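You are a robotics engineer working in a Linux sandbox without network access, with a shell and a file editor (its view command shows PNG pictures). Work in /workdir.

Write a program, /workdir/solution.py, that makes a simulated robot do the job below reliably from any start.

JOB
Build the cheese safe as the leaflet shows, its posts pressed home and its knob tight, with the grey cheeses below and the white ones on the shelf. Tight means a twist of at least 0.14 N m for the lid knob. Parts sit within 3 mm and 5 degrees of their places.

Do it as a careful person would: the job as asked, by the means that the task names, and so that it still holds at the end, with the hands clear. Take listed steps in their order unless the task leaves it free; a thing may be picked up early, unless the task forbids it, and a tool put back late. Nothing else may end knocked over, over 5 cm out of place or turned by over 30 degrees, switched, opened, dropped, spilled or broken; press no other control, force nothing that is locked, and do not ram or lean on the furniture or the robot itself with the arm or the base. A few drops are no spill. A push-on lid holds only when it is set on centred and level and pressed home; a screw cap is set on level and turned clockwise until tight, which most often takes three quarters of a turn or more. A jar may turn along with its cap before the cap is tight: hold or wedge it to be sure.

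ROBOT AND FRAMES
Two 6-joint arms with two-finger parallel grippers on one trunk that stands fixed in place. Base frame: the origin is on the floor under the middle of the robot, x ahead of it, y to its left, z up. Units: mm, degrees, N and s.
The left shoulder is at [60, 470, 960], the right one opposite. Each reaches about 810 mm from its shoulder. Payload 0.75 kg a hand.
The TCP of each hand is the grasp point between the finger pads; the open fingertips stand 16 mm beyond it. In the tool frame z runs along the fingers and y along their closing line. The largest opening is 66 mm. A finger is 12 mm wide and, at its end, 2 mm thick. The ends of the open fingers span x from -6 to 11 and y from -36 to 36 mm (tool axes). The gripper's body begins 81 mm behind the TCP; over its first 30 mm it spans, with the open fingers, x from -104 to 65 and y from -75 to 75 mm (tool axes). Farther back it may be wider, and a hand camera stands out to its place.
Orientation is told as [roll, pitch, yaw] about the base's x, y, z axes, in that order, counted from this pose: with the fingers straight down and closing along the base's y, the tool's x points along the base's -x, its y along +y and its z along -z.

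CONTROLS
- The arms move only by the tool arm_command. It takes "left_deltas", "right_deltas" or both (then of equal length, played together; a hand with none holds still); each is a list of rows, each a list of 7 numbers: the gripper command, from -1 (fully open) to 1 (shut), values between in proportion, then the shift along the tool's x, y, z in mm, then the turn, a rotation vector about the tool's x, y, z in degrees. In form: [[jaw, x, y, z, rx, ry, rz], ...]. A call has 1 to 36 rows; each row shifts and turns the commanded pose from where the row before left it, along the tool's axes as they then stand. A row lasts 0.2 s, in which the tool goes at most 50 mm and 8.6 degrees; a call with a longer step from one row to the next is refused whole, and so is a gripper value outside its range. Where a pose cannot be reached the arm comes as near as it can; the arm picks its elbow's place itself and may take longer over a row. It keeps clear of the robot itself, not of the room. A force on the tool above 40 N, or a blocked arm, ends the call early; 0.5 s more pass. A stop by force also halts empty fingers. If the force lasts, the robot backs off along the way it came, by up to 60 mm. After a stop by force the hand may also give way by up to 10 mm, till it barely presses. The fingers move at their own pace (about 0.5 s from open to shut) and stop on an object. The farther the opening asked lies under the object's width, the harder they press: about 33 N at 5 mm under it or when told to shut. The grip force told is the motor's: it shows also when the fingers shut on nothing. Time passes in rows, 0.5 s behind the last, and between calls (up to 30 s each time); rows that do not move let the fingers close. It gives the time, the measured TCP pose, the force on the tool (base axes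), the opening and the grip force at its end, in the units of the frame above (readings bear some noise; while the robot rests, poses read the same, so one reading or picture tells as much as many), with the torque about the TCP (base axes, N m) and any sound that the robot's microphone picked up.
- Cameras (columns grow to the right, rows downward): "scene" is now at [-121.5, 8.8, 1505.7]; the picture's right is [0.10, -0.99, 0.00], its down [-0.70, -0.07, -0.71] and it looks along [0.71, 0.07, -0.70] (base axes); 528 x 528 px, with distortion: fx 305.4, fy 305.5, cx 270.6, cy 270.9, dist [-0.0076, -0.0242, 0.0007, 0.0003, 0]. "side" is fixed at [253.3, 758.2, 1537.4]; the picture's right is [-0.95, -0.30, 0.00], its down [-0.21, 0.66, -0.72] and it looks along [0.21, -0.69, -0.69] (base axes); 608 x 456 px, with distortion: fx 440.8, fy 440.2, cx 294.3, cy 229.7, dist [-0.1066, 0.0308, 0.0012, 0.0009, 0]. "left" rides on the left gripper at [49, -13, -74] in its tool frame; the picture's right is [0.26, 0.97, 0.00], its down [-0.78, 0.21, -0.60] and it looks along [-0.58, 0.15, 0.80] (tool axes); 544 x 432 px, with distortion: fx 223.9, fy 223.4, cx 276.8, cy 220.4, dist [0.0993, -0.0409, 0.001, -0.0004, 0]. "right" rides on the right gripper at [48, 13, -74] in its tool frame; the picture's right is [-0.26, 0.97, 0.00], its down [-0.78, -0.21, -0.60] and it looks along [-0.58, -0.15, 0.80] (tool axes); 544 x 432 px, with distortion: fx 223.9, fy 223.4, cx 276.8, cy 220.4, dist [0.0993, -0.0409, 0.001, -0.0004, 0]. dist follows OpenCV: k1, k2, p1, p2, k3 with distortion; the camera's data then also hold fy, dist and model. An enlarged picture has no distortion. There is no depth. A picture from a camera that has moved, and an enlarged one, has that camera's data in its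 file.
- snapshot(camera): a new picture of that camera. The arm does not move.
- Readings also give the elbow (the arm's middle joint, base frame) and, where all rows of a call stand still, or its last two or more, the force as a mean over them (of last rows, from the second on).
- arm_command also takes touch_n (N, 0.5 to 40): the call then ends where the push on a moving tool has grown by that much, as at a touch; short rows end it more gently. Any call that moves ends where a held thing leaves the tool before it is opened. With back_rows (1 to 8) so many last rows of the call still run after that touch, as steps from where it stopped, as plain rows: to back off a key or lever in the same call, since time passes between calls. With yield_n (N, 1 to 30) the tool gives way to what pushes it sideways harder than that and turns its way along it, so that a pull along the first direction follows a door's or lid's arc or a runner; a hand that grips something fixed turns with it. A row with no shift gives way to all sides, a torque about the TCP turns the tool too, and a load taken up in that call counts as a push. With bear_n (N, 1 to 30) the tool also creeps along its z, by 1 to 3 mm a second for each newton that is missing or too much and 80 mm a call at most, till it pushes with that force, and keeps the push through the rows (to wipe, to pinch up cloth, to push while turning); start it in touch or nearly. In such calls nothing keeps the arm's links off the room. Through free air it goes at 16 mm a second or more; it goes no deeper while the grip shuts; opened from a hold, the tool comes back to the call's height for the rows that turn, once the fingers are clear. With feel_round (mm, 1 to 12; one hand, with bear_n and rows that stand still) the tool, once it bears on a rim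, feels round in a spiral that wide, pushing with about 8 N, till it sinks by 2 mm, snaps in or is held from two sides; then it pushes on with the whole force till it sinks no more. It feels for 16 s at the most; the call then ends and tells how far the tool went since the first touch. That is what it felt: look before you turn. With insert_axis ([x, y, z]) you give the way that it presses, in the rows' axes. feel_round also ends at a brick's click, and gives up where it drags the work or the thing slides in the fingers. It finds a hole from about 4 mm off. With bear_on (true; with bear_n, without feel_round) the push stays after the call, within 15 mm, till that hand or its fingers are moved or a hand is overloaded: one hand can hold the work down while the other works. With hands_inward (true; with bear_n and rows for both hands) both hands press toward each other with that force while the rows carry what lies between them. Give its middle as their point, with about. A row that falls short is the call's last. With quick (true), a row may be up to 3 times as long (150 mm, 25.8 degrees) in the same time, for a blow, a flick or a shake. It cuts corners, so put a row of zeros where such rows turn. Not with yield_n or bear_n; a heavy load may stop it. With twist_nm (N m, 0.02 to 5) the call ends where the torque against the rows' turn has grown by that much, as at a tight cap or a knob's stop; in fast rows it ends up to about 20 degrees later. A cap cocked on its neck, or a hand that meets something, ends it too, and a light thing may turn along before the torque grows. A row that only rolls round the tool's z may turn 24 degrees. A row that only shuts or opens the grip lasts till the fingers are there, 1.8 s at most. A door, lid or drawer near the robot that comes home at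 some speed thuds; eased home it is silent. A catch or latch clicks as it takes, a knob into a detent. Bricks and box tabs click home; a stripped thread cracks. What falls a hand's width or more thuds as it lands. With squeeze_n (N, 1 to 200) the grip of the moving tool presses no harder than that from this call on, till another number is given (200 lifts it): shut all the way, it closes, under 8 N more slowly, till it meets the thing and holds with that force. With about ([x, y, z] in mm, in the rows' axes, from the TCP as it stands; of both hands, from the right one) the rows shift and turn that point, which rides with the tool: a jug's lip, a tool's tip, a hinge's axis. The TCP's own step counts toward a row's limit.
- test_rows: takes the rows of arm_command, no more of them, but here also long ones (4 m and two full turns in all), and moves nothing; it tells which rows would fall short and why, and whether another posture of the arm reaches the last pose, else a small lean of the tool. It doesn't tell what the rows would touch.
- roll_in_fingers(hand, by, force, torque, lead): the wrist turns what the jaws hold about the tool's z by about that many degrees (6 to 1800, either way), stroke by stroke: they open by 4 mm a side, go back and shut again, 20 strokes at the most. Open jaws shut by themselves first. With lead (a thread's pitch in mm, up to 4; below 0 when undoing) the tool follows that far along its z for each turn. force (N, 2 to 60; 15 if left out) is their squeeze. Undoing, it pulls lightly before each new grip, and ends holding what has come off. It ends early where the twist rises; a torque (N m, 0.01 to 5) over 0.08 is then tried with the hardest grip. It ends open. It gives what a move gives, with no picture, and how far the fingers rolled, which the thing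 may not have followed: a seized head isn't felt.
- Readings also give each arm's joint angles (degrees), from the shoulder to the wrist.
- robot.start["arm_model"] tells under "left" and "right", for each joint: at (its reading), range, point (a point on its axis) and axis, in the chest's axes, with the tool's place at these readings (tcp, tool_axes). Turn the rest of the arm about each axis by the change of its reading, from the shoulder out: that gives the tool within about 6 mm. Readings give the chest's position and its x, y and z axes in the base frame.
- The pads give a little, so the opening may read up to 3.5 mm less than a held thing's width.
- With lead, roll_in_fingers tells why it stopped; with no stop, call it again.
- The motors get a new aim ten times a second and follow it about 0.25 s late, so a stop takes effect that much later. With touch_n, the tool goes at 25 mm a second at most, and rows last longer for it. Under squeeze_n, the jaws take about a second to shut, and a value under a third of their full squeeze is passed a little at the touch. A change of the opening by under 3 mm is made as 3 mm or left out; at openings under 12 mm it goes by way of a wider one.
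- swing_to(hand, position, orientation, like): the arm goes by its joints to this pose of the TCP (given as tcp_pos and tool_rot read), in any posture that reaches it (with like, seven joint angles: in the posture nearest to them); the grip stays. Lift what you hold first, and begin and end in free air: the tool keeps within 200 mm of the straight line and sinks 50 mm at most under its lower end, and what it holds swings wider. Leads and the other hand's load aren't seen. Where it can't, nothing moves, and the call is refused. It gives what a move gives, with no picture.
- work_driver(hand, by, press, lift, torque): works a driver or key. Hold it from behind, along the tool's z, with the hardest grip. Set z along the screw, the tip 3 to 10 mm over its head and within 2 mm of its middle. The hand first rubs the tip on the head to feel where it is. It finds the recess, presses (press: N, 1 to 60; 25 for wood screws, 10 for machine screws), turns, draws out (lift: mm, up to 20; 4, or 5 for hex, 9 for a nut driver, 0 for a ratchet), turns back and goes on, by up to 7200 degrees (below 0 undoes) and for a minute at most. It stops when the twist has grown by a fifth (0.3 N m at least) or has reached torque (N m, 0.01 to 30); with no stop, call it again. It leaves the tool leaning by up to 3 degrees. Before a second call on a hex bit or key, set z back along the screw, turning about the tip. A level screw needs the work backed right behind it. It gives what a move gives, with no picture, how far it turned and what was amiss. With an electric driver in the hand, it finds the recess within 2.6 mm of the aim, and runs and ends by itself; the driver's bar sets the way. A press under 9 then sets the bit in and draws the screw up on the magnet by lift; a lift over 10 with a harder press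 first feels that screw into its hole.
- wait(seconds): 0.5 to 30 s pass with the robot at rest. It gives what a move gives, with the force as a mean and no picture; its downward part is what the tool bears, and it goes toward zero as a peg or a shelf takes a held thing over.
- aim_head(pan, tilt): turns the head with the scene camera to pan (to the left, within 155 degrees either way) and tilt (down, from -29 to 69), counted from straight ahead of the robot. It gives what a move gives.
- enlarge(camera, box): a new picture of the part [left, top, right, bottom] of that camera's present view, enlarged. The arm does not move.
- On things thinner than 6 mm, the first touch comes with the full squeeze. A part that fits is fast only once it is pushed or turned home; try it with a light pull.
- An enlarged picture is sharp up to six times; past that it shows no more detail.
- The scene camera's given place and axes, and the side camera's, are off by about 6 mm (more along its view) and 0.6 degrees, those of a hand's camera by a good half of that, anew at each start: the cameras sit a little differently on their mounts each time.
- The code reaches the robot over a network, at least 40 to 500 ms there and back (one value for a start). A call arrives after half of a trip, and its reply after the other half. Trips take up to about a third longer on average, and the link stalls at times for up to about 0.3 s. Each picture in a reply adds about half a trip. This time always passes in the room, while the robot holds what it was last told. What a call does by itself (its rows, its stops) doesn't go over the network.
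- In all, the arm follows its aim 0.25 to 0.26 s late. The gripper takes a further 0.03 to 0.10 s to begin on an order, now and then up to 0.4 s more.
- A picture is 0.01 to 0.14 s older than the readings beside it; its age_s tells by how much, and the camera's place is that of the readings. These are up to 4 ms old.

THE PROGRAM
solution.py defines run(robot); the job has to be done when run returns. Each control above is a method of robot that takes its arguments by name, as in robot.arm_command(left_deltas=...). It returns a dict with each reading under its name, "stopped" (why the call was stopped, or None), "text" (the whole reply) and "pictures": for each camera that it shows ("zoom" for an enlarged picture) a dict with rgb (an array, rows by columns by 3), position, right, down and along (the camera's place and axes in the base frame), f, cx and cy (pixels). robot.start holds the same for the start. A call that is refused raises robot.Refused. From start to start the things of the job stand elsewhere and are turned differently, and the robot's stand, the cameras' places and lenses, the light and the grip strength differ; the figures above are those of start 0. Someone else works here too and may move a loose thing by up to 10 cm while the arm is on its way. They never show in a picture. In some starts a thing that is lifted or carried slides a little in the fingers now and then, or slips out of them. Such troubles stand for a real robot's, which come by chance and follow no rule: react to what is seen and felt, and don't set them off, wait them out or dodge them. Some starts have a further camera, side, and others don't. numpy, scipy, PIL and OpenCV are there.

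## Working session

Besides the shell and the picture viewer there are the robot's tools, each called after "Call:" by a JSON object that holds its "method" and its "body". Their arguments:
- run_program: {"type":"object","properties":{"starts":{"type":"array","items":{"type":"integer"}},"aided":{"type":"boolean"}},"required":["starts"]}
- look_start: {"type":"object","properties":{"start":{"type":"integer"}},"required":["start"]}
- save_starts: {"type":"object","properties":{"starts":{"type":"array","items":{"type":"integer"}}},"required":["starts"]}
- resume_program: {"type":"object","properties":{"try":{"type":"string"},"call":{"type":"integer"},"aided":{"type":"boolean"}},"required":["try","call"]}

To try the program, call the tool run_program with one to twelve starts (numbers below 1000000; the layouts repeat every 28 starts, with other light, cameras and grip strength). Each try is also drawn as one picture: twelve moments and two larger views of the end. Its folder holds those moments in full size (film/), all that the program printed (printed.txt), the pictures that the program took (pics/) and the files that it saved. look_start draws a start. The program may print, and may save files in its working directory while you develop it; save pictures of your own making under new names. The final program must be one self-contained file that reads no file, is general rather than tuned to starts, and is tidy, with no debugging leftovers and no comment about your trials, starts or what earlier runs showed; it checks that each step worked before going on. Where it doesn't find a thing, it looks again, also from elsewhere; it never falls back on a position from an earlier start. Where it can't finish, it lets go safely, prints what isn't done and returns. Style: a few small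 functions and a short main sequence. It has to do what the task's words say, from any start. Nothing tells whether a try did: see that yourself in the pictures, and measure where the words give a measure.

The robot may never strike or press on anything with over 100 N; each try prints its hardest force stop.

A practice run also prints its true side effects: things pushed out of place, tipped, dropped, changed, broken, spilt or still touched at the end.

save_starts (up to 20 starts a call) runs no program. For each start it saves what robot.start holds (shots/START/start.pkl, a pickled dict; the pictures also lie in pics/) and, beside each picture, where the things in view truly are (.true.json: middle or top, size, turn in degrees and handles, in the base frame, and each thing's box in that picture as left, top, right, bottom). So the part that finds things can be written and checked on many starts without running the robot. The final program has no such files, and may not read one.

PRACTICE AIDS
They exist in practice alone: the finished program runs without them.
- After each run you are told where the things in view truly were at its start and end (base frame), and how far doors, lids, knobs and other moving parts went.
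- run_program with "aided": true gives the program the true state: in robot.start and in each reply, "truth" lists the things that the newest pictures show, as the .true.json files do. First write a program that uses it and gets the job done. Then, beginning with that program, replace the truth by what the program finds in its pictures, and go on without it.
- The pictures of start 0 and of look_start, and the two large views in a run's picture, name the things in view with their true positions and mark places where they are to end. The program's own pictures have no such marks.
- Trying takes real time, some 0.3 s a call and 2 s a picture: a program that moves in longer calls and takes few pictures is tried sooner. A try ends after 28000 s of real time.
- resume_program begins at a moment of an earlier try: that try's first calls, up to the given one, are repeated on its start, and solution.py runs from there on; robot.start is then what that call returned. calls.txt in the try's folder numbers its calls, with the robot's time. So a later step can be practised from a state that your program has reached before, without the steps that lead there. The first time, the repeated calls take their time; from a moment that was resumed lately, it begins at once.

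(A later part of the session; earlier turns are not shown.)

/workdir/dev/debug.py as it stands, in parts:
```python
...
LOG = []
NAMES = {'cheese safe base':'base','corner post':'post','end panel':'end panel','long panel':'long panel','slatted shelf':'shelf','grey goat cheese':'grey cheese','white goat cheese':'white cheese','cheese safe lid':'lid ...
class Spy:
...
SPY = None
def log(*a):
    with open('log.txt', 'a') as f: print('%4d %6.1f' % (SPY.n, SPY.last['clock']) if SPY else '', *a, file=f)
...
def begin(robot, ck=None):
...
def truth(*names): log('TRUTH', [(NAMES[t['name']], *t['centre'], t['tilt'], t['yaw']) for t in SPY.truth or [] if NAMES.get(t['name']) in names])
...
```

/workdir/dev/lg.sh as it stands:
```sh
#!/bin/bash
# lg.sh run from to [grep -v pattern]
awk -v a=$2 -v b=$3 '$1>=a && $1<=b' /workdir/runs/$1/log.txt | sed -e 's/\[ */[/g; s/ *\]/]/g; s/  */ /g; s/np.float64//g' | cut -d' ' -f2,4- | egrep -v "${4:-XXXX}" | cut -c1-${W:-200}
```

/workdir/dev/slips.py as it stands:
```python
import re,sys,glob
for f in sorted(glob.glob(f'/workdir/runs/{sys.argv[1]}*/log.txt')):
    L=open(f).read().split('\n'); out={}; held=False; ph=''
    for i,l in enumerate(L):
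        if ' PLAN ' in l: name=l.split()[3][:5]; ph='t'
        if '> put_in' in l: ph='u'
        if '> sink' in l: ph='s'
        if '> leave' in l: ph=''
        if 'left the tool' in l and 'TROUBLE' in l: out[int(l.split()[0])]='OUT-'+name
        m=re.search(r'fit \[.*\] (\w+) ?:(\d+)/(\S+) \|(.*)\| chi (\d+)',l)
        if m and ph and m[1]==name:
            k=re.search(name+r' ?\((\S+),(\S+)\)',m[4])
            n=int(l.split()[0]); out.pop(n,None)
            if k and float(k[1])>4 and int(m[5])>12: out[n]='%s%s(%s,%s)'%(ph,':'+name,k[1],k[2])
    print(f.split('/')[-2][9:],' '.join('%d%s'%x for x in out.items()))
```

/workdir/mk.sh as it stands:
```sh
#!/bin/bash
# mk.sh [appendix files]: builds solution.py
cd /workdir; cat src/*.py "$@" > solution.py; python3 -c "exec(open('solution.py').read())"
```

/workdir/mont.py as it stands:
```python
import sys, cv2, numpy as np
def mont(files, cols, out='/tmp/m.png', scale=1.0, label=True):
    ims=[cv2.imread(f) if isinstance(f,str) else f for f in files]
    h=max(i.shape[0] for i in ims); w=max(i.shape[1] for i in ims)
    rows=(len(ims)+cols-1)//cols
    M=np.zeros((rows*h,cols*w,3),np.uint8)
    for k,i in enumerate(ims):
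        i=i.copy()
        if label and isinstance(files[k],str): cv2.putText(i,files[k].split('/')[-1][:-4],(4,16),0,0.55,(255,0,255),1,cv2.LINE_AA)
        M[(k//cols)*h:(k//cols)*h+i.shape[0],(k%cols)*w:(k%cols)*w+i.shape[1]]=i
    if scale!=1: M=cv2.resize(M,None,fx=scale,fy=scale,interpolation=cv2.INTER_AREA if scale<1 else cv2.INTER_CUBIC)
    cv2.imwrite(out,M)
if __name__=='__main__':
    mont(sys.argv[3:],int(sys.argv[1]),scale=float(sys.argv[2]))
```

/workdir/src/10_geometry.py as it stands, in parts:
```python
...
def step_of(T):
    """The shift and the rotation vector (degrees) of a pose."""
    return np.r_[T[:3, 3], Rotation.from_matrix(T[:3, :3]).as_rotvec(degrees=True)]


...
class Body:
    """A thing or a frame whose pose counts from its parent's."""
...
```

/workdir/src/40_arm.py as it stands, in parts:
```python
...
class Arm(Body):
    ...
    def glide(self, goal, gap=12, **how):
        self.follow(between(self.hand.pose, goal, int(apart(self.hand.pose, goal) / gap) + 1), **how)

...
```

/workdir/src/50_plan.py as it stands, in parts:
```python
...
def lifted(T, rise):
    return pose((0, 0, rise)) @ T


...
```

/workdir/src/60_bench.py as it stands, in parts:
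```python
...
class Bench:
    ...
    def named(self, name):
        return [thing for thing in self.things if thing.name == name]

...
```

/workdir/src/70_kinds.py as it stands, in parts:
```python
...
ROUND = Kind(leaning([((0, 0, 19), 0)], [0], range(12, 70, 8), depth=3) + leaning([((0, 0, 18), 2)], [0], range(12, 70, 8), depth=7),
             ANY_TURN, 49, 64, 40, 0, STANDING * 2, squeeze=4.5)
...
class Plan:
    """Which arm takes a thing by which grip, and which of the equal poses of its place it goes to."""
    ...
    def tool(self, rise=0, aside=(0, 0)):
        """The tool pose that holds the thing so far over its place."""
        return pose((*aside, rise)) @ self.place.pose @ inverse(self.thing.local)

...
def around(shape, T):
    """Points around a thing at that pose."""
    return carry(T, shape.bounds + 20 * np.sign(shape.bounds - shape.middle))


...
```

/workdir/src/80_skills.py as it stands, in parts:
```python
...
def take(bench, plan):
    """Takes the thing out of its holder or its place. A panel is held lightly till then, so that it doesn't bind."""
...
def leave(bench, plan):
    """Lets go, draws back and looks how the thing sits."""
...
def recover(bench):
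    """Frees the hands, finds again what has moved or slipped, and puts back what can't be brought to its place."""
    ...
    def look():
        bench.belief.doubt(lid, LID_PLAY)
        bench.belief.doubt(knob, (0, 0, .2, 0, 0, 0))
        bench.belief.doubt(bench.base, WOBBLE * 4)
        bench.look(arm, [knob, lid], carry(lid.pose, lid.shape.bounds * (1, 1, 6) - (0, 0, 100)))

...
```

```bash
cd /workdir; W=150 dev/lg.sh 026_start100 340 680 'sync|find|fit|move|> |TEXT|STATE' | head -90
```

```text
343 LEFT grey cheese [0.41 -0.37 -0.09 -0. -0. -0.29] sits True
343 TRUE in base [0.6 -45.9 16.] tilt 0 yaw 16.0 | believed [-0.2 -45.5 15.9] | base [529.0, -34.0, 805.0] -102.0 [532.1 -39.8 826.6]
343 CHECKPOINT 6 call 343
343 STEP 7 grey cheese
343 PLAN grey cheese left RELAY cost 1.4 grip [-0.73 4.13 19.66] tilt 36 roll 180 head -81 -30 spare 125 110 slide 0
364 TROUBLE stopped in row 11 (left hand): the held thing left the tool; the commanded pose is now the measured one @ drive<travel<put_in<mount
374 FOUND grey cheese (array([509., 150., 784.]), 0, 0) [[504.0, 155.0, 800.0], [520.0, -79.0, 842.0]]
374 PLAN grey cheese left RELAY cost 1.4 grip [-0.73 4.13 19.66] tilt 36 roll 180 head -80 -30 spare 132 110 slide 0
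391 TROUBLE stopped in row 10 (left hand): the held thing left the tool; the commanded pose is now the measured one @ drive<travel<put_in<mount
401 FOUND grey cheese (array([511., 148., 784.]), 0, 0) [[505.0, 152.0, 800.0], [520.0, -79.0, 842.0]]
401 PLAN grey cheese left RELAY cost 1.3 grip [-0.73 4.13 19.66] tilt 36 roll 180 head -80 -30 spare 132 110 slide 0
413 TROUBLE stopped in row 5 (left hand): the held thing left the tool; the commanded pose is now the measured one @ drive<glide<hoist<take<mount
423 FOUND grey cheese (array([500., 134., 809.]), 57, 90) [[507.0, 154.0, 800.0], [520.0, -79.0, 842.0]]
423 PLAN grey cheese left RELAY cost 2.3 grip [-3.85 0.68 17.34] tilt 24 roll 0 head -94 0 spare 92 140 slide 0
478 REL None () [0.27 -0.39 4.98 -0.09 -0.23 -0.2]
478 TRUE in base [-136.1 48.8 -3.] tilt 85 yaw 11.0 | believed [-3.7 59.7 37.] | base [529.0, -34.0, 805.0] -102.0 [412.3 -22.9 784.3]
481 TROUBLE stopped in row 3 (left hand): the held thing left the tool; the commanded pose is now the measured one @ drive<glide<sink<lower
490 REL None () [6.17 2.77 21.4 0.48 0.28 0.09]
490 TRUE in base [-133.8 52.3 13.] tilt 87 yaw 11.0 | believed [1.7 63.7 53.4] | base [529.0, -34.0, 805.0] -102.0 [412.3 -22.9 784.3]
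490 TROUBLE the grey cheese has slid too far in the fingers @ adapt<put_in<mount
492 TROUBLE the grey cheese has slid too far in the fingers @ adapt<put_in<put_back<recover
494 TROUBLE the grey cheese has slid too far in the fingers @ adapt<put_in<put_back<recover
496 TROUBLE the grey cheese has slid too far in the fingers @ adapt<put_in<put_back<recover
511 FOUND grey cheese (array([421., 43., 809.]), 11, 1) [[419.0, 47.0, 823.0], [520.0, -79.0, 842.0]]
511 PLAN grey cheese right final cost 1.9 grip [-4.18 -0.74 19.07] tilt 45 roll 180 head 21 78 spare 92 43 slide 0
558 REL None () [-0.29 0.58 6.01 0.42 -0.15 0.36]
558 TRUE in base [-1.7 46.7 24.] tilt 85 yaw -17.0 | believed [-0.5 44.8 22.] | base [529.0, -34.0, 805.0] -102.0 [531.7 -39.3 826.7]
562 REL True ((-1.0),) [-0.7 0.75 6.3 -0.12 0.15 0.06]
562 TRUE in base [-1.5 45.7 24.] tilt 85 yaw -14.0 | believed [-0.9 44.5 22.3] | base [529.0, -34.0, 805.0] -102.0 [531.8 -39.3 826.7]
567 LEFT grey cheese [0.45 3.2 0.01 -0. -0. 0.02] sits False
567 TRUE in base [-1.5 45.7 24.] tilt 85 yaw -14.0 | believed [-3.1 46. 16.] | base [529.0, -34.0, 805.0] -102.0 [531.8 -39.3 826.8]
567 PLAN grey cheese right final cost 2.9 grip [-4.18 -0.74 19.07] tilt 44 roll 180 head 78 78 spare 44 43 slide 0
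598 REL None () [-0.47 -0.04 6.88 0.28 -0.22 0.58]
598 TRUE in base [-0.6 45.9 24.] tilt 87 yaw -8.0 | believed [0. 44.5 22.9] | base [529.0, -34.0, 805.0] -102.0 [531.8 -39.3 826.9]
602 REL True ((-1.0),) [2.71 -0.64 6.72 0.14 -0.51 0.54]
602 TRUE in base [1. 48.3 24.] tilt 85 yaw -12.0 | believed [1.1 47.4 22.7] | base [529.0, -34.0, 805.0] -102.0 [531.9 -39.3 826.8]
606 REL True ((-1.0),) [3.42 -0.91 5.35 -0.22 -0.63 -0.28]
606 TRUE in base [1. 48.3 24.] tilt 85 yaw -13.0 | believed [1.4 48. 21.3] | base [529.0, -34.0, 805.0] -102.0 [531.9 -39.3 826.7]
610 REL True ((-1.0),) [1.45 -1.44 5.94 -0.13 -0.73 -0.38]
610 TRUE in base [1.4 46.3 24.] tilt 89 yaw -6.0 | believed [1.6 46. 21.9] | base [529.0, -34.0, 805.0] -102.0 [532. -39.4 826.7]
615 LEFT grey cheese [4.69 0.63 0.02 -0. 0. 0.04] sits False
615 TRUE in base [1. 48.3 24.] tilt 85 yaw -13.0 | believed [0.2 49.7 16.] | base [529.0, -34.0, 805.0] -102.0 [531.9 -39.4 826.8]
615 PLAN grey cheese right final cost 3.4 grip [-4.13 -0.73 19.66] tilt 36 roll 180 head 78 78 spare 22 26 slide 0
655 REL None () [-0.84 -0.95 6.82 0.49 0.26 0.]
655 TRUE in base [-0.3 44.9 24.] tilt 85 yaw -13.0 | believed [0.9 44.1 22.8] | base [529.0, -34.0, 805.0] -102.0 [531.7 -39.6 826.9]
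659 REL True ((-1.0),) [-0.14 -2.13 4.2 -0. -0.35 -0.26]
659 TRUE in base [0.6 45.1 24.] tilt 85 yaw -13.0 | believed [2.1 44.4 20.2] | base [529.0, -34.0, 805.0] -102.0 [531.7 -39.6 826.8]
663 REL True ((-1.0),) [-0.17 -2.35 4.48 -0.41 0. -0.44]
663 TRUE in base [0.6 45.1 24.] tilt 85 yaw -13.0 | believed [2.2 44.4 20.5] | base [529.0, -34.0, 805.0] -102.0 [531.8 -39.6 826.8]
667 REL True ((-1.0),) [-0.16 -1.71 5.14 -0.28 -0.42 -0.24]
667 TRUE in base [0.6 45.1 24.] tilt 85 yaw -13.0 | believed [1.6 44.4 21.1] | base [529.0, -34.0, 805.0] -102.0 [531.7 -39.6 826.8]
672 LEFT grey cheese [0.81 0.7 0.01 -0. 0. 0.06] sits True
672 TRUE in base [0.6 45.1 24.] tilt 85 yaw -13.0 | believed [-0.5 45.9 16.] | base [529.0, -34.0, 805.0] -102.0 [531.6 -39.6 826.9]
672 CHECKPOINT 7 call 672
672 STEP 8 end panel
672 PLAN end panel left final cost 3.2 grip [-0. 7.29 121.2] tilt 50 roll 180 head -89 -12 spare 48 84 slide 10
```

```bash
cd /workdir; W=170 dev/lg.sh 026_start100 343 424 'sync|find|STATE|\| \| chi 0$' | egrep -v "TEXT|> withdraw" | cut -c1-170 | head -64; python3 dev/slips.py 026 2>&1 | tail -30
```

```text
343 fit ['l221'] base:112/0.97 lid:22/0.82 post:151/0.97 post:103/0.97 long :20/0.90 end p:48/0.81 grey :66/0.92 knob:15/0.53 | | chi 1
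343 fit ['s1850'] base:161/0.89 lid:53/1.00 post:135/0.93 post:160/0.91 post:33/1.00 long :44/0.91 end p:109/0.62 grey :16/0.94 | | chi 1
343 fit ['r571'] base:220/0.93 post:192/0.93 post:220/0.92 grey :65/0.95 | | chi 2
343 LEFT grey cheese [0.41 -0.37 -0.09 -0. -0. -0.29] sits True
343 TRUE in base [0.6 -45.9 16.] tilt 0 yaw 16.0 | believed [-0.2 -45.5 15.9] | base [529.0, -34.0, 805.0] -102.0 [532.1 -39.8 826.6]
343 CHECKPOINT 6 call 343
343 STEP 7 grey cheese
343 > choose
343 PLAN grey cheese left RELAY cost 1.4 grip [-0.73 4.13 19.66] tilt 36 roll 180 head -81 -30 spare 125 110 slide 0
346 move r 22 at [409.7 -691. 1135.3] err [-0.94 -1.89 0.19] [-0.11 0.41 -0.68] F [2.5 -1.6 0.8] op 66.1 
346 > grasp
349 move l 32 at [512.1 160.2 877.3] err [0.48 0.09 2.19] [-0.47 -0.3 0.11] F [0.1 -0.5 1.5] op 63.7 
350 fit ['l221'] base:83/0.98 shelf:179/0.86 post:118/0.91 end p:101/0.69 white:20/1.00 white:38/1.00 | hand(1.6,0.3) | chi 4
350 fit ['l221'] grey :40/1.00 | grey (0.6,0.0) | chi 0
351 move l 4 at [514.2 154.1 840.2] err [1.66 0.3 0.64] [-0.37 -0.18 0.21] F [0.9 -0.6 1.] op 63.7 
352 fit ['l221'] base:61/0.97 shelf:59/0.92 post:97/0.92 end p:97/0.72 white:28/1.00 white:49/0.98 | | chi 5
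353 move l 4 at [512.4 148.4 802.7] err [-0.97 0.09 -1.42] [0.29 0.11 0.05] F [-2.4 2.1 0.2] op 63.7 
354 move l 1 at [512.8 147.6 804.] err [-0.57 -0.63 -0.08] [0.09 0.07 -0.25] F [0.3 0.8 -1.5] op 63.7 
355 fit ['l221'] base:61/0.85 post:65/0.80 end p:39/0.97 white:21/1.00 white:44/0.95 grey :62/0.95 | grey (0.3,0.7) | chi 4
357 move l 4 at [514.4 151.2 843.7] err [-0.46 2.24 -2.44] [0.3 -0.05 0.32] F [-0.8 -0.3 -2.7] op 47.6 {'push': (0, 0, 0), 'free': False}
359 fit ['l221'] base:61/0.95 shelf:44/0.89 post:122/0.89 end p:92/0.72 white:29/1.00 white:49/1.00 | | chi 5
359 fit ['s1846'] base:62/0.92 shelf:25/0.96 post:220/0.91 post:121/0.93 long :36/0.92 end p:131/0.60 white:34/1.00 white:32/0.94 | | chi 9
359 fit ['l221', 's1846'] grey :97/0.85 | grey (1.4,0.9) | chi 2
360 move l 1 at [514.2 151.6 843.9] err [-0.85 0.25 0.34] [0.03 0.08 -0.02] F [-0.1 -0.2 -1.2] op 47.6 {'push': (0, 0, 0), 'free': False}
360 > put_in
364 TROUBLE stopped in row 11 (left hand): the held thing left the tool; the commanded pose is now the measured one @ drive<travel<put_in<mount
367 move l 5 at [510.9 182.2 1031.5] err [0.09 0.24 -1.05] [0.31 -0.05 0.24] F [-0.5 0.2 -1.5] op 10.1 {'free': False}
370 move l 25 at [410.6 689.7 1136.2] err [-0.02 0.61 1.07] [0.19 -0.05 -0.15] F [2.4 0.8 2.2] op 10.1 
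374 FOUND grey cheese (array([509., 150., 784.]), 0, 0) [[504.0, 155.0, 800.0], [520.0, -79.0, 842.0]]
374 fit ['s923'] grey :28/0.86 | grey (0.3,0.3) | chi 0
374 > choose
374 PLAN grey cheese left RELAY cost 1.4 grip [-0.73 4.13 19.66] tilt 36 roll 180 head -80 -30 spare 132 110 slide 0
374 > grasp
377 move l 26 at [508.2 165.1 876.] err [1.35 -0.37 0.76] [-0.08 0.17 0.27] F [0.2 0.5 1.5] op 63.7 
378 fit ['l221'] base:73/0.97 shelf:182/0.84 post:111/0.90 end p:105/0.70 white:22/0.95 white:39/1.00 | | chi 4
378 fit ['l221'] grey :36/1.00 | grey (1.9,0.0) | chi 2
379 move l 4 at [507.3 159.6 839.] err [1.04 0.78 -0.64] [-0.22 0.21 0.3] F [0.2 0.3 1.2] op 63.7 
380 fit ['l221'] base:59/0.93 shelf:76/0.95 post:86/0.90 end p:101/0.67 white:32/0.97 white:54/1.00 | | chi 3
381 move l 3 at [507.2 153.5 805.2] err [0.15 0.29 1.16] [-0.13 0.05 0.13] F [-1.7 1.2 1.5] op 63.7 
382 fit ['l221'] base:59/0.81 post:52/0.79 end p:39/0.95 white:24/0.88 white:56/1.00 grey :57/1.00 | grey (0.3,0.3) | chi 3
384 move l 4 at [508. 151.8 843.] err [-0.89 -0.21 -2.48] [0.25 0.11 -0.3] F [0.2 -0.2 -2.4] op 47.9 {'push': (0, 0, 0), 'free': False}
386 fit ['l221'] base:63/0.97 shelf:46/0.85 post:106/0.84 end p:93/0.67 white:28/1.00 white:44/1.00 | | chi 3
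386 fit ['s1848'] base:61/0.89 shelf:28/0.93 post:220/0.92 post:119/0.88 long :35/0.91 end p:149/0.56 white:38/1.00 white:27/1.00 | | chi 7
386 fit ['l221', 's1848'] grey :103/0.87 | grey (1.3,1.2) | chi 2
387 move l 1 at [508.6 151.8 844.6] err [-0.09 -0.31 1.41] [0.24 -0.44 -0.37] F [-1.4 0.3 -1.7] op 47.9 {'push': (0, 0, 0), 'free': False}
387 > put_in
391 TROUBLE stopped in row 10 (left hand): the held thing left the tool; the commanded pose is now the measured one @ drive<travel<put_in<mount
394 move l 5 at [503.6 179.1 1017.8] err [0.09 -0.04 -0.39] [0.02 -0.19 -0.18] F [1.4 0.6 -0.9] op 10.1 {'free': False}
397 move l 25 at [410.7 691.3 1134.8] err [0.03 2.2 -0.31] [0.1 0.02 0.14] F [2.6 1. 1.6] op 10.1 
401 FOUND grey cheese (array([511., 148., 784.]), 0, 0) [[505.0, 152.0, 800.0], [520.0, -79.0, 842.0]]
401 > choose
401 PLAN grey cheese left RELAY cost 1.3 grip [-0.73 4.13 19.66] tilt 36 roll 180 head -80 -30 spare 132 110 slide 0
401 > grasp
404 move l 26 at [505.4 161.4 873.5] err [-2.38 -1.87 -1.79] [0.12 0.3 -0.28] F [0.1 -0.2 0.6] op 64.0 
405 fit ['l221'] base:74/0.96 shelf:177/0.87 post:116/0.93 end p:101/0.79 white:19/1.00 white:41/1.00 | | chi 4
405 fit ['l221'] grey :38/1.00 | grey (1.8,0.1) | chi 1
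406 move l 3 at [506.1 157.4 840.2] err [-1.19 0.74 0.55] [0.08 0.19 0.3] F [0.5 0.1 0.9] op 64.0 
407 fit ['l221'] base:57/1.00 shelf:76/0.95 post:94/0.91 end p:95/0.80 white:29/0.97 white:48/1.00 | | chi 2
408 move l 4 at [508.5 151.7 802.8] err [0.24 0.66 -1.22] [-0.14 0.14 0.42] F [-2.5 1.3 1.2] op 64.0 
409 fit ['l221'] base:61/0.85 post:59/0.83 end p:39/0.95 white:22/0.95 white:53/1.00 grey :60/0.97 | grey (0.3,0.6) | chi 4
413 TROUBLE stopped in row 5 (left hand): the held thing left the tool; the commanded pose is now the measured one @ drive<glide<hoist<take<mount
416 move l 5 at [503.9 177.9 884.8] err [0. -0.74 0.77] [0.12 -0.48 -0.46] F [2.7 -2.2 -0.7] op 10.1 {'free': False}
419 move l 25 at [410.4 688.7 1135.4] err [-0.24 -0.38 0.24] [-0.02 0.05 0.04] F [0.3 0.1 -1.6] op 10.1 
423 FOUND grey cheese (array([500., 134., 809.]), 57, 90) [[507.0, 154.0, 800.0], [520.0, -79.0, 842.0]]
100 364OUT-grey 391OUT-grey 413OUT-grey 481OUT-grey 621t:grey(15.6,29.0)
102 
103 539OUT-shelf 869t:long(5.9,2.9)
106 395t:grey(4.7,0.0) 483u:grey(5.5,1.6) 764u:white(5.8,0.5) 882t:white(8.0,1.9) 892u:white(5.7,1.0) 1157OUT-lid
110 307t:grey(4.6,0.2)
84 864t:long(8.3,2.6)
85 840t:white(9.1,1.4) 1000u:long(18.4,5.0) 1034t:long(41.3,2.9)
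89 34t:post(4.1,0.4) 831t:long(6.6,7.6) 834OUT-long 851t:long(34.1,15.9) 868t:long(25.3,4.7) 871t:long(24.6,0.7) 888t:long(32.4,13.8) 962t:long(15.3,11.4)
90 376t:grey(7.3,0.3) 719OUT-shelf 830OUT-white
96 627u:shelf(4.2,3.2)
```

```bash
cd /workdir/runs/026_start100/ov; python3 /workdir/mont.py 3 0.55 0355.jpg 0358.jpg 0359.jpg 0385.jpg 0386.jpg 0409.jpg; cd /workdir; grep -n "" runs/026_start100/calls.txt | sed -n '356,363p;410,412p' | cut -c1-220; grep -h "TEXT" runs/026_start100/log.txt | head -3 | cut -c1-420
```

```text
356:356 646.9 s arm_command
357:357 648.6 s arm_command
358:358 648.8 s enlarge
359:359 649.1 s enlarge
360:360 651.0 s arm_command
361:361 651.9 s swing_to
362:362 655.5 s arm_command
363:363 656.4 s swing_to
410:410 752.1 s arm_command
411:411 754.3 s arm_command
412:412 755.2 s swing_to
  67  172.1 TEXT arm_command None ['heard: snap'] 'snap'
 147  284.7 TEXT arm_command None ['heard: snap'] 'snap'
 196  370.7 TEXT arm_command None ['heard: snap'] 'snap'
```

View /tmp/m.png

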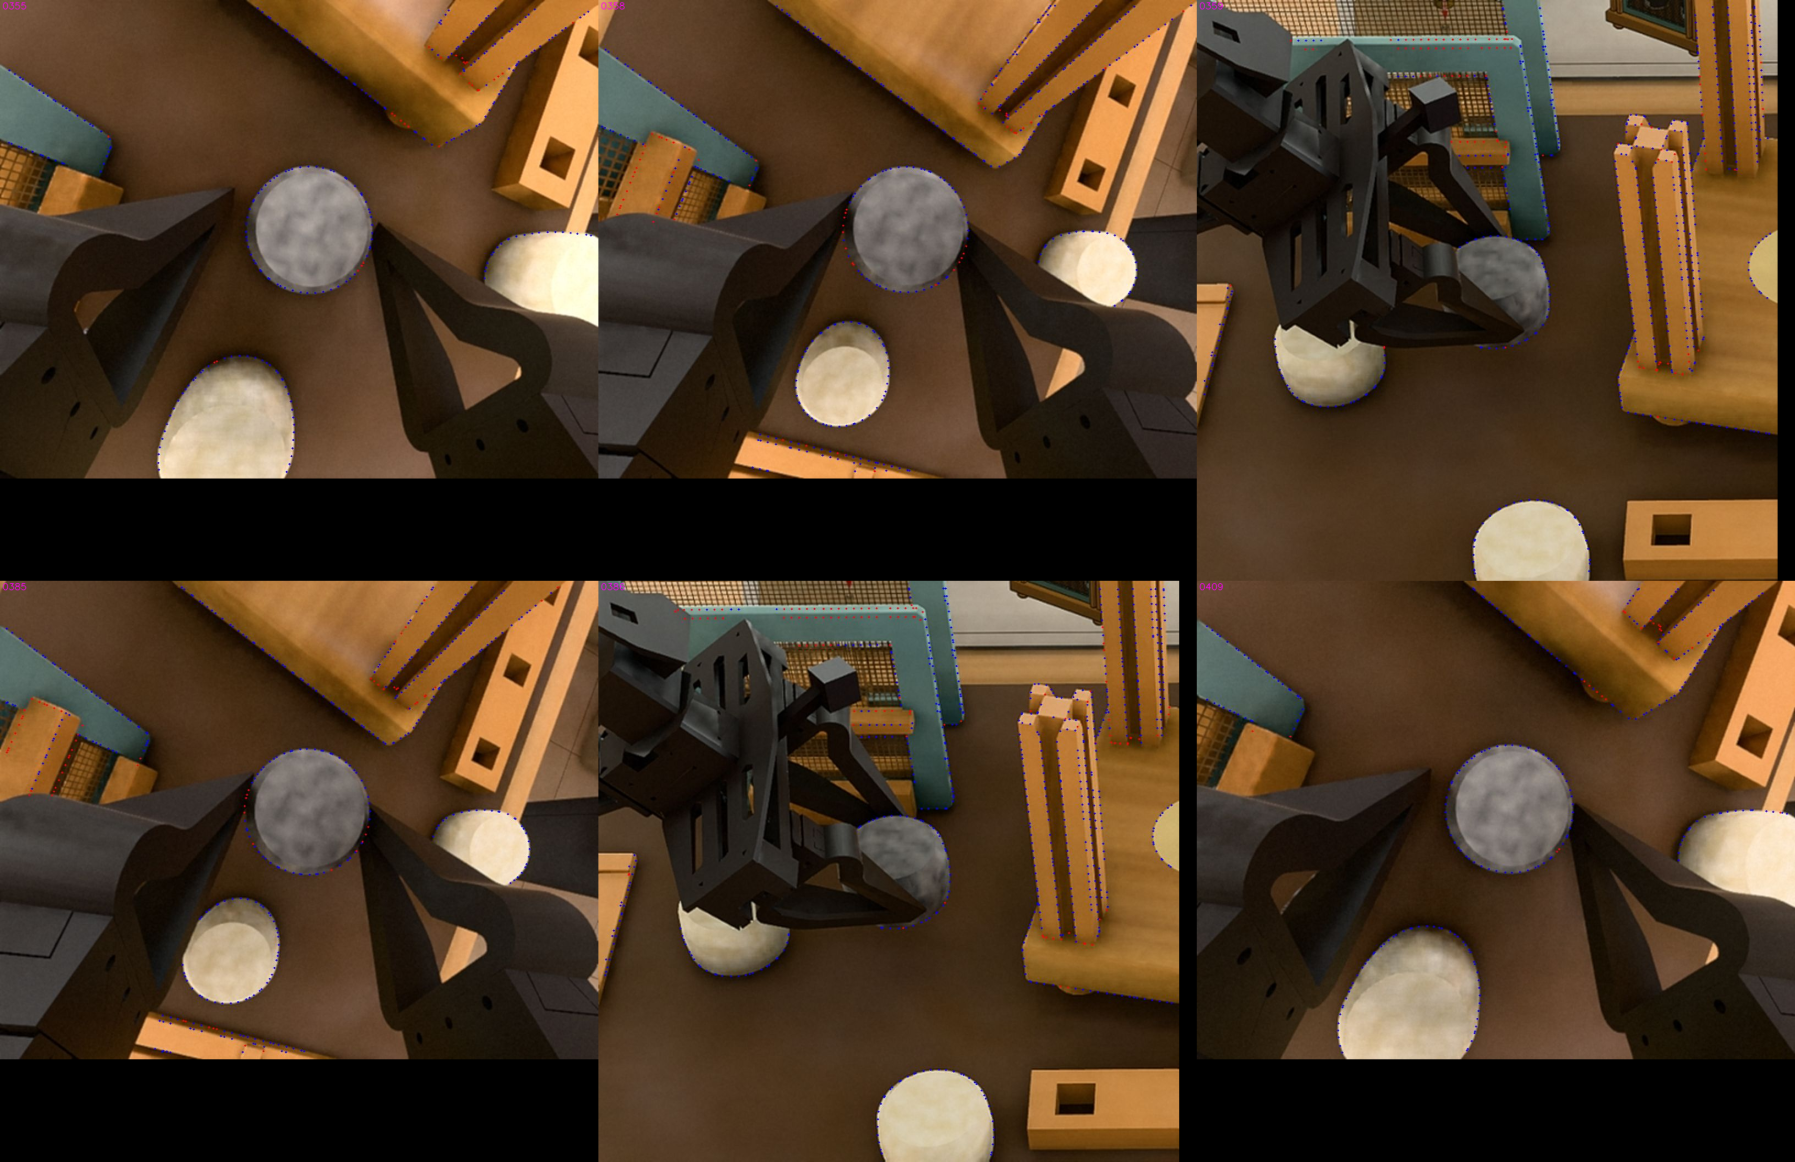

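```bash
cd /workdir; cat > dev/exp_cheese.py <<'EOF'
def run(robot):
    bench = begin(robot, '/workdir/runs/026_start100/ck/6.pkl')
    try:
        grey = [t for t in bench.named('grey cheese') if t.parent is bench.table][0]
        whites = bench.named('white cheese')
        for thing, squeeze in [(grey, 4.5)] * 4 + [(grey, 6.3)] * 4 + [(whites[0], 10), (whites[1], 30)]:
            ROUND.squeeze = squeeze
            log('TRY', thing.name, squeeze, thing.at)
            try:
                plan = Plan(bench, thing, Body(thing.name, thing.shape, thing.local, thing.parent), arms=bench.arms[:1]); plan.final = False
                take(bench, plan); arm = plan.arm
                log('GRIP', SPY.last['left_grasp_force'], arm.opening)
                home = arm.hand.pose
                for k in range(2):
                    arm.glide(lifted(home, 100), gap=25); log('GRIP up', SPY.last['left_grasp_force'], arm.opening)
                    arm.glide(home, gap=25)
                    bench.look(arm, [thing], around(thing.shape, thing.pose)); log('INHAND', step_of(plan.grip @ thing.local), SPY.last['left_grasp_force'], arm.opening)
                arm.glide(plan.tool(0), gap=5, free=False)
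                leave(bench, plan)
            except Trouble:
                recover(bench)
            truth(thing.name)
    except Exception as e:
        log('CRASH', traceback.format_exc()); print(repr(e)[:80])
EOF
./mk.sh dev/debug.py dev/exp_cheese.py
```

```text
(no output)
```

Call:
{"method": "resume_program", "body": {"try": "026_start100", "call": 343, "aided": true}}

```text
start 100: the program ran to its end; ended at 1008 s after 260 calls; force stops 0; side effects: none; picture: runs/027_start100/film.png
truly, at the start (base frame, mm): cheese safe base middle [560.0, -20.0, 805.0], turned -90.0 degrees; end panel middle [596.0, 200.0, 848.0], turned -90.0 degrees; long panel middle [665.0, 230.0, 848.0], turned -90.0 degrees; end panel middle [596.0, -240.0, 848.0], turned -90.0 degrees; long panel middle [665.0, -270.0, 848.0], turned -90.0 degrees; slatted shelf middle [475.0, 345.0, 805.0], turned 0.0 degrees; grey goat cheese middle [510.0, 150.0, 800.0], turned -90.0 degrees; grey goat cheese middle [387.0, 250.0, 800.0], turned -96.0 degrees; white goat cheese middle [388.0, 129.0, 800.0], turned 92.0 degrees; white goat cheese middle [510.0, 235.0, 800.0], turned -90.0 degrees; cheese safe lid middle [450.0, -294.0, 797.0], turned -81.0 degrees; corner post middle [405.0, 70.0, 857.0], turned 180.0 degrees; corner post middle [405.0, 10.0, 857.0], turned 180.0 degrees; corner post middle [405.0, -50.0, 857.0], turned 180.0 degrees; corner post middle [405.0, -110.0, 857.0], turned 180.0 degrees; lid knob middle [615.0, -393.0, 802.0], turned 6.0 degrees
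truly, at the end (base frame, mm): cheese safe base middle [529.0, -34.0, 805.0], turned -102.0 degrees; end panel middle [597.0, 200.0, 848.0], turned -90.0 degrees; long panel middle [665.0, 230.0, 848.0], turned -90.0 degrees; end panel middle [597.0, -240.0, 848.0], turned -90.0 degrees; long panel middle [665.0, -270.0, 848.0], turned -90.0 degrees; slatted shelf middle [475.0, 345.0, 805.0], turned 0.0 degrees; grey goat cheese middle [519.0, 150.0, 800.0], turned -90.0 degrees; grey goat cheese middle [520.0, -79.0, 842.0], turned -176.0 degrees; white goat cheese middle [388.0, 130.0, 800.0], turned 91.0 degrees; white goat cheese middle [511.0, 234.0, 800.0], turned -90.0 degrees; cheese safe lid middle [450.0, -294.0, 797.0], turned -81.0 degrees; corner post middle [612.0, 46.0, 883.0], turned -102.0 degrees; corner post middle [485.0, 72.0, 883.0], turned -102.0 degrees; corner post middle [447.0, -114.0, 883.0], turned 78.0 degrees; corner post middle [574.0, -140.0, 883.0], turned 79.0 degrees; lid knob middle [615.0, -393.0, 802.0], turned 6.0 degrees
```

```bash
cd /workdir; egrep "TRY|GRIP|INHAND|TROUBLE|PLAN" runs/027_start100/log.txt | sed -e 's/  */ /g' | cut -c1-130
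```

```text
 343 609.5 TRY grey cheese 4.5 [514.08 144.38 784.28]
 359 646.4 GRIP 5.5 47.6
 362 650.6 TROUBLE stopped in row 5 (left hand): the held thing left the tool; the commanded pose is now the measured one @ drive<
 372 665.8 TRY grey cheese 4.5 [516.71 146. 784.27]
 385 695.5 GRIP 5.4 47.6
 386 697.3 GRIP up 0.1 44.8
 389 701.1 TROUBLE stopped in row 1 (left hand): the held thing left the tool; the commanded pose is now the measured one @ drive<
 399 716.3 TRY grey cheese 4.5 [514.58 145.05 782.42]
 411 746.3 TROUBLE stopped in row 5 (left hand): the held thing left the tool; the commanded pose is now the measured one @ drive<
 421 762.9 TRY grey cheese 4.5 [516.69 143.79 781.64]
 436 793.1 GRIP 6.4 47.9
 437 794.9 GRIP up 5.6 47.9
 440 796.8 INHAND [-0.17 0.78 0.6 0.01 -0. 0. ] 6.5 47.9
 441 799.9 GRIP up 5.7 47.9
 444 801.6 INHAND [ 0.68 0.66 1. 0.01 -0. 0. ] 6.2 47.9
 449 809.0 TRY grey cheese 6.3 [517.28 143.22 781.65]
 461 823.9 GRIP 6.5 47.9
 462 826.2 GRIP up 6.2 47.9
 465 827.9 INHAND [-0.2 1.2 1.5 0.01 -0. 0. ] 6.7 47.9
 466 831.0 GRIP up 6.5 47.9
 469 833.0 INHAND [-0.32 1.23 1.3 0.02 -0.01 0. ] 6.8 47.9
 474 840.0 TRY grey cheese 6.3 [518.13 142.98 781.5 ]
 488 857.4 GRIP 5.0 47.9
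 489 859.0 GRIP up 5.1 47.9
 492 861.0 INHAND [ 0.2 -0.47 0.72 0.13 0.2 0.18] 5.2 47.9
 493 864.1 GRIP up 5.1 47.9
 496 865.8 INHAND [ 0.23 -0.33 0.75 0.33 0.25 0.02] 5.4 47.9
 501 872.8 TRY grey cheese 6.3 [519.18 143.28 781.41]
 513 887.5 GRIP 6.3 47.9
 514 889.8 GRIP up 7.1 47.9
 517 891.7 INHAND [-0.12 1.01 1.41 0.51 -0.62 0.23] 6.7 47.9
 518 895.2 GRIP up 6.3 47.9
 521 897.1 INHAND [ 0.08 1.04 1.46 0.6 -1.03 0.28] 6.7 47.9
 526 904.1 TRY grey cheese 6.3 [520.67 143.59 781.31]
 538 919.0 GRIP 6.8 47.9
 539 920.7 GRIP up 6.8 47.9
 542 922.6 INHAND [-0.28 1.74 1.4 1.28 -0.47 0.08] 6.7 47.9
 543 925.7 GRIP up 6.9 47.9
 546 927.7 INHAND [-0.14 1.94 1.19 1.85 -0.33 0.23] 6.7 47.9
 551 935.0 TRY white cheese 10 [391.29 123.72 784.04]
 564 952.2 GRIP 8.7 47.6
 565 953.9 GRIP up 8.1 47.6
 568 955.6 INHAND [-0.65 0.32 0.06 -0.27 1.1 0.31] 8.6 47.6
 569 958.6 GRIP up 8.6 47.6
 572 960.3 INHAND [-0.58 0.27 0.38 -0.44 1.49 0.28] 8.1 47.6
 577 967.1 TRY white cheese 30 [514.18 228.32 784.36]
 590 991.6 GRIP 28.5 46.5
 591 993.4 GRIP up 29.1 46.5
 594 995.2 INHAND [-1.35 -0.49 -2.34 -0.02 -0.52 0.06] 28.5 46.5
 595 998.3 GRIP up 28.4 46.5
 598 1000.2 INHAND [-1.31 -0.57 -2.42 -0.22 -0.57 0.03] 28.9 46.5
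```

```bash
cd /workdir; W=170 dev/lg.sh 026_start100 423 445 'sync|find|STATE|move|base:|\| \| chi 0$' | head -20;  W=170 dev/lg.sh 026_start100 496 530 'sync|find|STATE|move|base:|\| \| chi 0$' | head -20; W=170 dev/lg.sh 026_start100 562 567 'sync|find|STATE|move|\| \| chi 0$' | head; cat dev/reloc.py dev/ck.py; ls runs/026_start100/pano
```

```text
423 FOUND grey cheese (array([500., 134., 809.]), 57, 90) [[507.0, 154.0, 800.0], [520.0, -79.0, 842.0]]
423 fit ['s923'] grey :29/0.83 | grey (1.5,1.2) | chi 0
423 > choose
423 PLAN grey cheese left RELAY cost 2.3 grip [-3.85 0.68 17.34] tilt 24 roll 0 head -94 0 spare 92 140 slide 0
423 > grasp
427 fit ['l221'] grey :47/0.40 | grey (5.7,5.6) | chi 21
427 fit ['l221'] grey :48/0.85 | grey (22.5,40.7) | chi 20
427 fit ['l221'] grey :46/0.93 | grey (13.5,15.5) | chi 7
429 fit ['l221'] grey :53/0.74 | grey (1.3,0.0) | chi 1
429 fit ['l221'] grey :49/0.78 | grey (8.2,33.5) | chi 8
429 fit ['l221'] grey :50/0.80 | grey (5.1,24.0) | chi 4
434 fit ['l221'] grey :61/0.36 | grey (0.8,0.0) | chi 1
434 fit ['l221'] grey :60/0.52 | grey (4.5,17.1) | chi 4
434 fit ['l221'] grey :58/0.47 | grey (4.3,15.3) | chi 2
438 fit ['l221', 's1846'] grey :107/0.58 | grey (3.5,1.0) | chi 5
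438 fit ['l221', 's1846'] grey :106/0.61 | grey (7.1,25.3) | chi 8
438 fit ['l221', 's1846'] grey :104/0.60 | grey (8.7,27.5) | chi 6
438 > withdraw
439 > put_in
445 > line_up
496 > withdraw
496 > put_back
496 > put_in
496 TROUBLE the grey cheese has slid too far in the fingers @ adapt<put_in<put_back<recover
499 > withdraw
501 > withdraw
511 FOUND grey cheese (array([421., 43., 809.]), 11, 1) [[419.0, 47.0, 823.0], [520.0, -79.0, 842.0]]
511 > choose
511 PLAN grey cheese right final cost 1.9 grip [-4.18 -0.74 19.07] tilt 45 roll 180 head 21 78 spare 92 43 slide 0
511 > grasp
515 fit ['r221'] grey :39/0.77 | grey (1.4,0.1) | chi 1
515 fit ['r221'] grey :37/0.73 | grey (5.8,21.9) | chi 3
515 fit ['r221'] grey :37/0.86 | grey (5.3,13.3) | chi 2
517 fit ['r221'] grey :49/0.71 | grey (0.8,0.9) | chi 1
517 fit ['r221'] grey :49/0.61 | grey (6.7,15.0) | chi 4
517 fit ['r221'] grey :51/0.71 | grey (9.0,21.9) | chi 4
519 fit ['r221'] grey :67/0.66 | grey (0.3,0.9) | chi 0
519 fit ['r221'] grey :66/0.70 | grey (1.3,3.8) | chi 0
519 fit ['r221'] grey :64/0.70 | grey (2.2,8.2) | chi 1
523 fit ['r221', 's1850'] grey :78/0.59 | grey (2.1,0.9) | chi 3
562 fit ['r221'] base:123/0.98 post:219/0.89 post:124/0.81 white:19/0.89 grey :39/1.00 | | chi 1
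562 fit ['s1848'] base:147/0.94 post:38/1.00 post:220/0.89 post:171/0.88 long :40/0.97 end p:39/0.95 white:13/1.00 grey :18/0.89 | | chi 1
562 fit ['l571'] base:173/0.91 lid:5/1.00 post:79/0.85 post:220/0.94 post:197/0.88 | | chi 1
562 fit ['r221', 's1848', 'l571'] grey :129/0.47 | grey (4.0,0.7) | chi 34
562 fit ['r221', 's1848', 'l571'] grey :130/0.55 | grey (7.8,5.1) | chi 4
562 fit ['r221', 's1848', 'l571'] grey :136/0.61 | grey (8.0,9.0) | chi 3
562 REL True ((-1.0),) [-0.7 0.75 6.3 -0.12 0.15 0.06]
562 TRUE in base [-1.5 45.7 24.] tilt 85 yaw -14.0 | believed [-0.9 44.5 22.3] | base [529.0, -34.0, 805.0] -102.0 [531.8 -39.3 826.7]
562 > leave
567 fit ['r221'] base:124/0.90 lid:13/0.92 shelf:25/0.92 post:32/1.00 post:50/0.78 post:220/0.94 post:163/0.92 long :7/0.86 end p:23/0.70 white:22/1.00 grey :45/0.98 whit
exec(open('/workdir/dev/ck.py').read())
_m=merit; REC=[]
def merit(view,body,*a):
    o=_m(view,body,*a); REC.append((round(float(o),2),body.centre.round().tolist(),round(lean_of(body.pose)))); return o
run,n,name=sys.argv[1:4]
d=pickle.load(open(f'/workdir/runs/{run}/pano/{n}.pkl','rb')); d['rgb']=cv2.imdecode(d['rgb'],1)[...,::-1].copy()
b=Bench(FakeRobot(0)); b.head.local=d['T']
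for a in b.arms: a.stand_at(a.chain.tool(PARK))
b.table.local=pose((0,0,d['bodies'][0][1][2,3]-BASE_HIGH))
for nm,T,p in d['bodies']: b.add(nm,inverse(b.table.pose)@T,b.table)
tr=[np.array(x['centre']) for x in d['truth'] if NAMES.get(x['name'])==name]
print('truth',tr,[t.centre.round() for t in b.named(name)])
th=b.named(name)[int(sys.argv[4])]; b.lost=[th]
v=View(d,b.eye); lookouts=lambda bench: iter([v]); t=time.time()
hints=[th.pose] if 'panel' not in name else [b.base.pose@pose((65*s,0,z)) for s in (1,-1) for z in range(0,131,14)]
relocate(b,th,hints); print(th.centre.round(),th.parent.name,sorted(REC,reverse=True)[:5],'%.0fs'%(time.time()-t))
# loads a checkpoint offline: b = ck('017_start6','grey0')
exec(open('/workdir/dev/plans.py').read().split("if __name__")[0])
import types
class Spy:
    pass
def log(*a): pass
def ck(run,tag):
    m=sys.modules['sol']=types.ModuleType('sol')
    for k,v in list(globals().items()):
        if isinstance(v,type): setattr(m,k,v)
    b=pickle.load(open(f'/workdir/runs/{run}/ck/{tag}.pkl','rb')); b.arms[0].other,b.arms[1].other=b.arms[::-1]
    return b
def loadview(run,n):
    d=pickle.load(open(f'/workdir/runs/{run}/views/{n:04d}.pkl','rb'))
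    d['rgb']=cv2.imdecode(d['rgb'],1)[...,::-1].copy()
    v=View(d,Camera(d['name'],d,d['T'],None)); sh={**SHAPES,'hand':GRIPPER}
    return v,[Body(nm,sh[nm],T) for nm,T,p in d['bodies'] if nm in sh],[p for nm,T,p in d['bodies'] if nm in sh]
0008.pkl
0373.pkl
0400.pkl
0422.pkl
0510.pkl
1615.pkl
```

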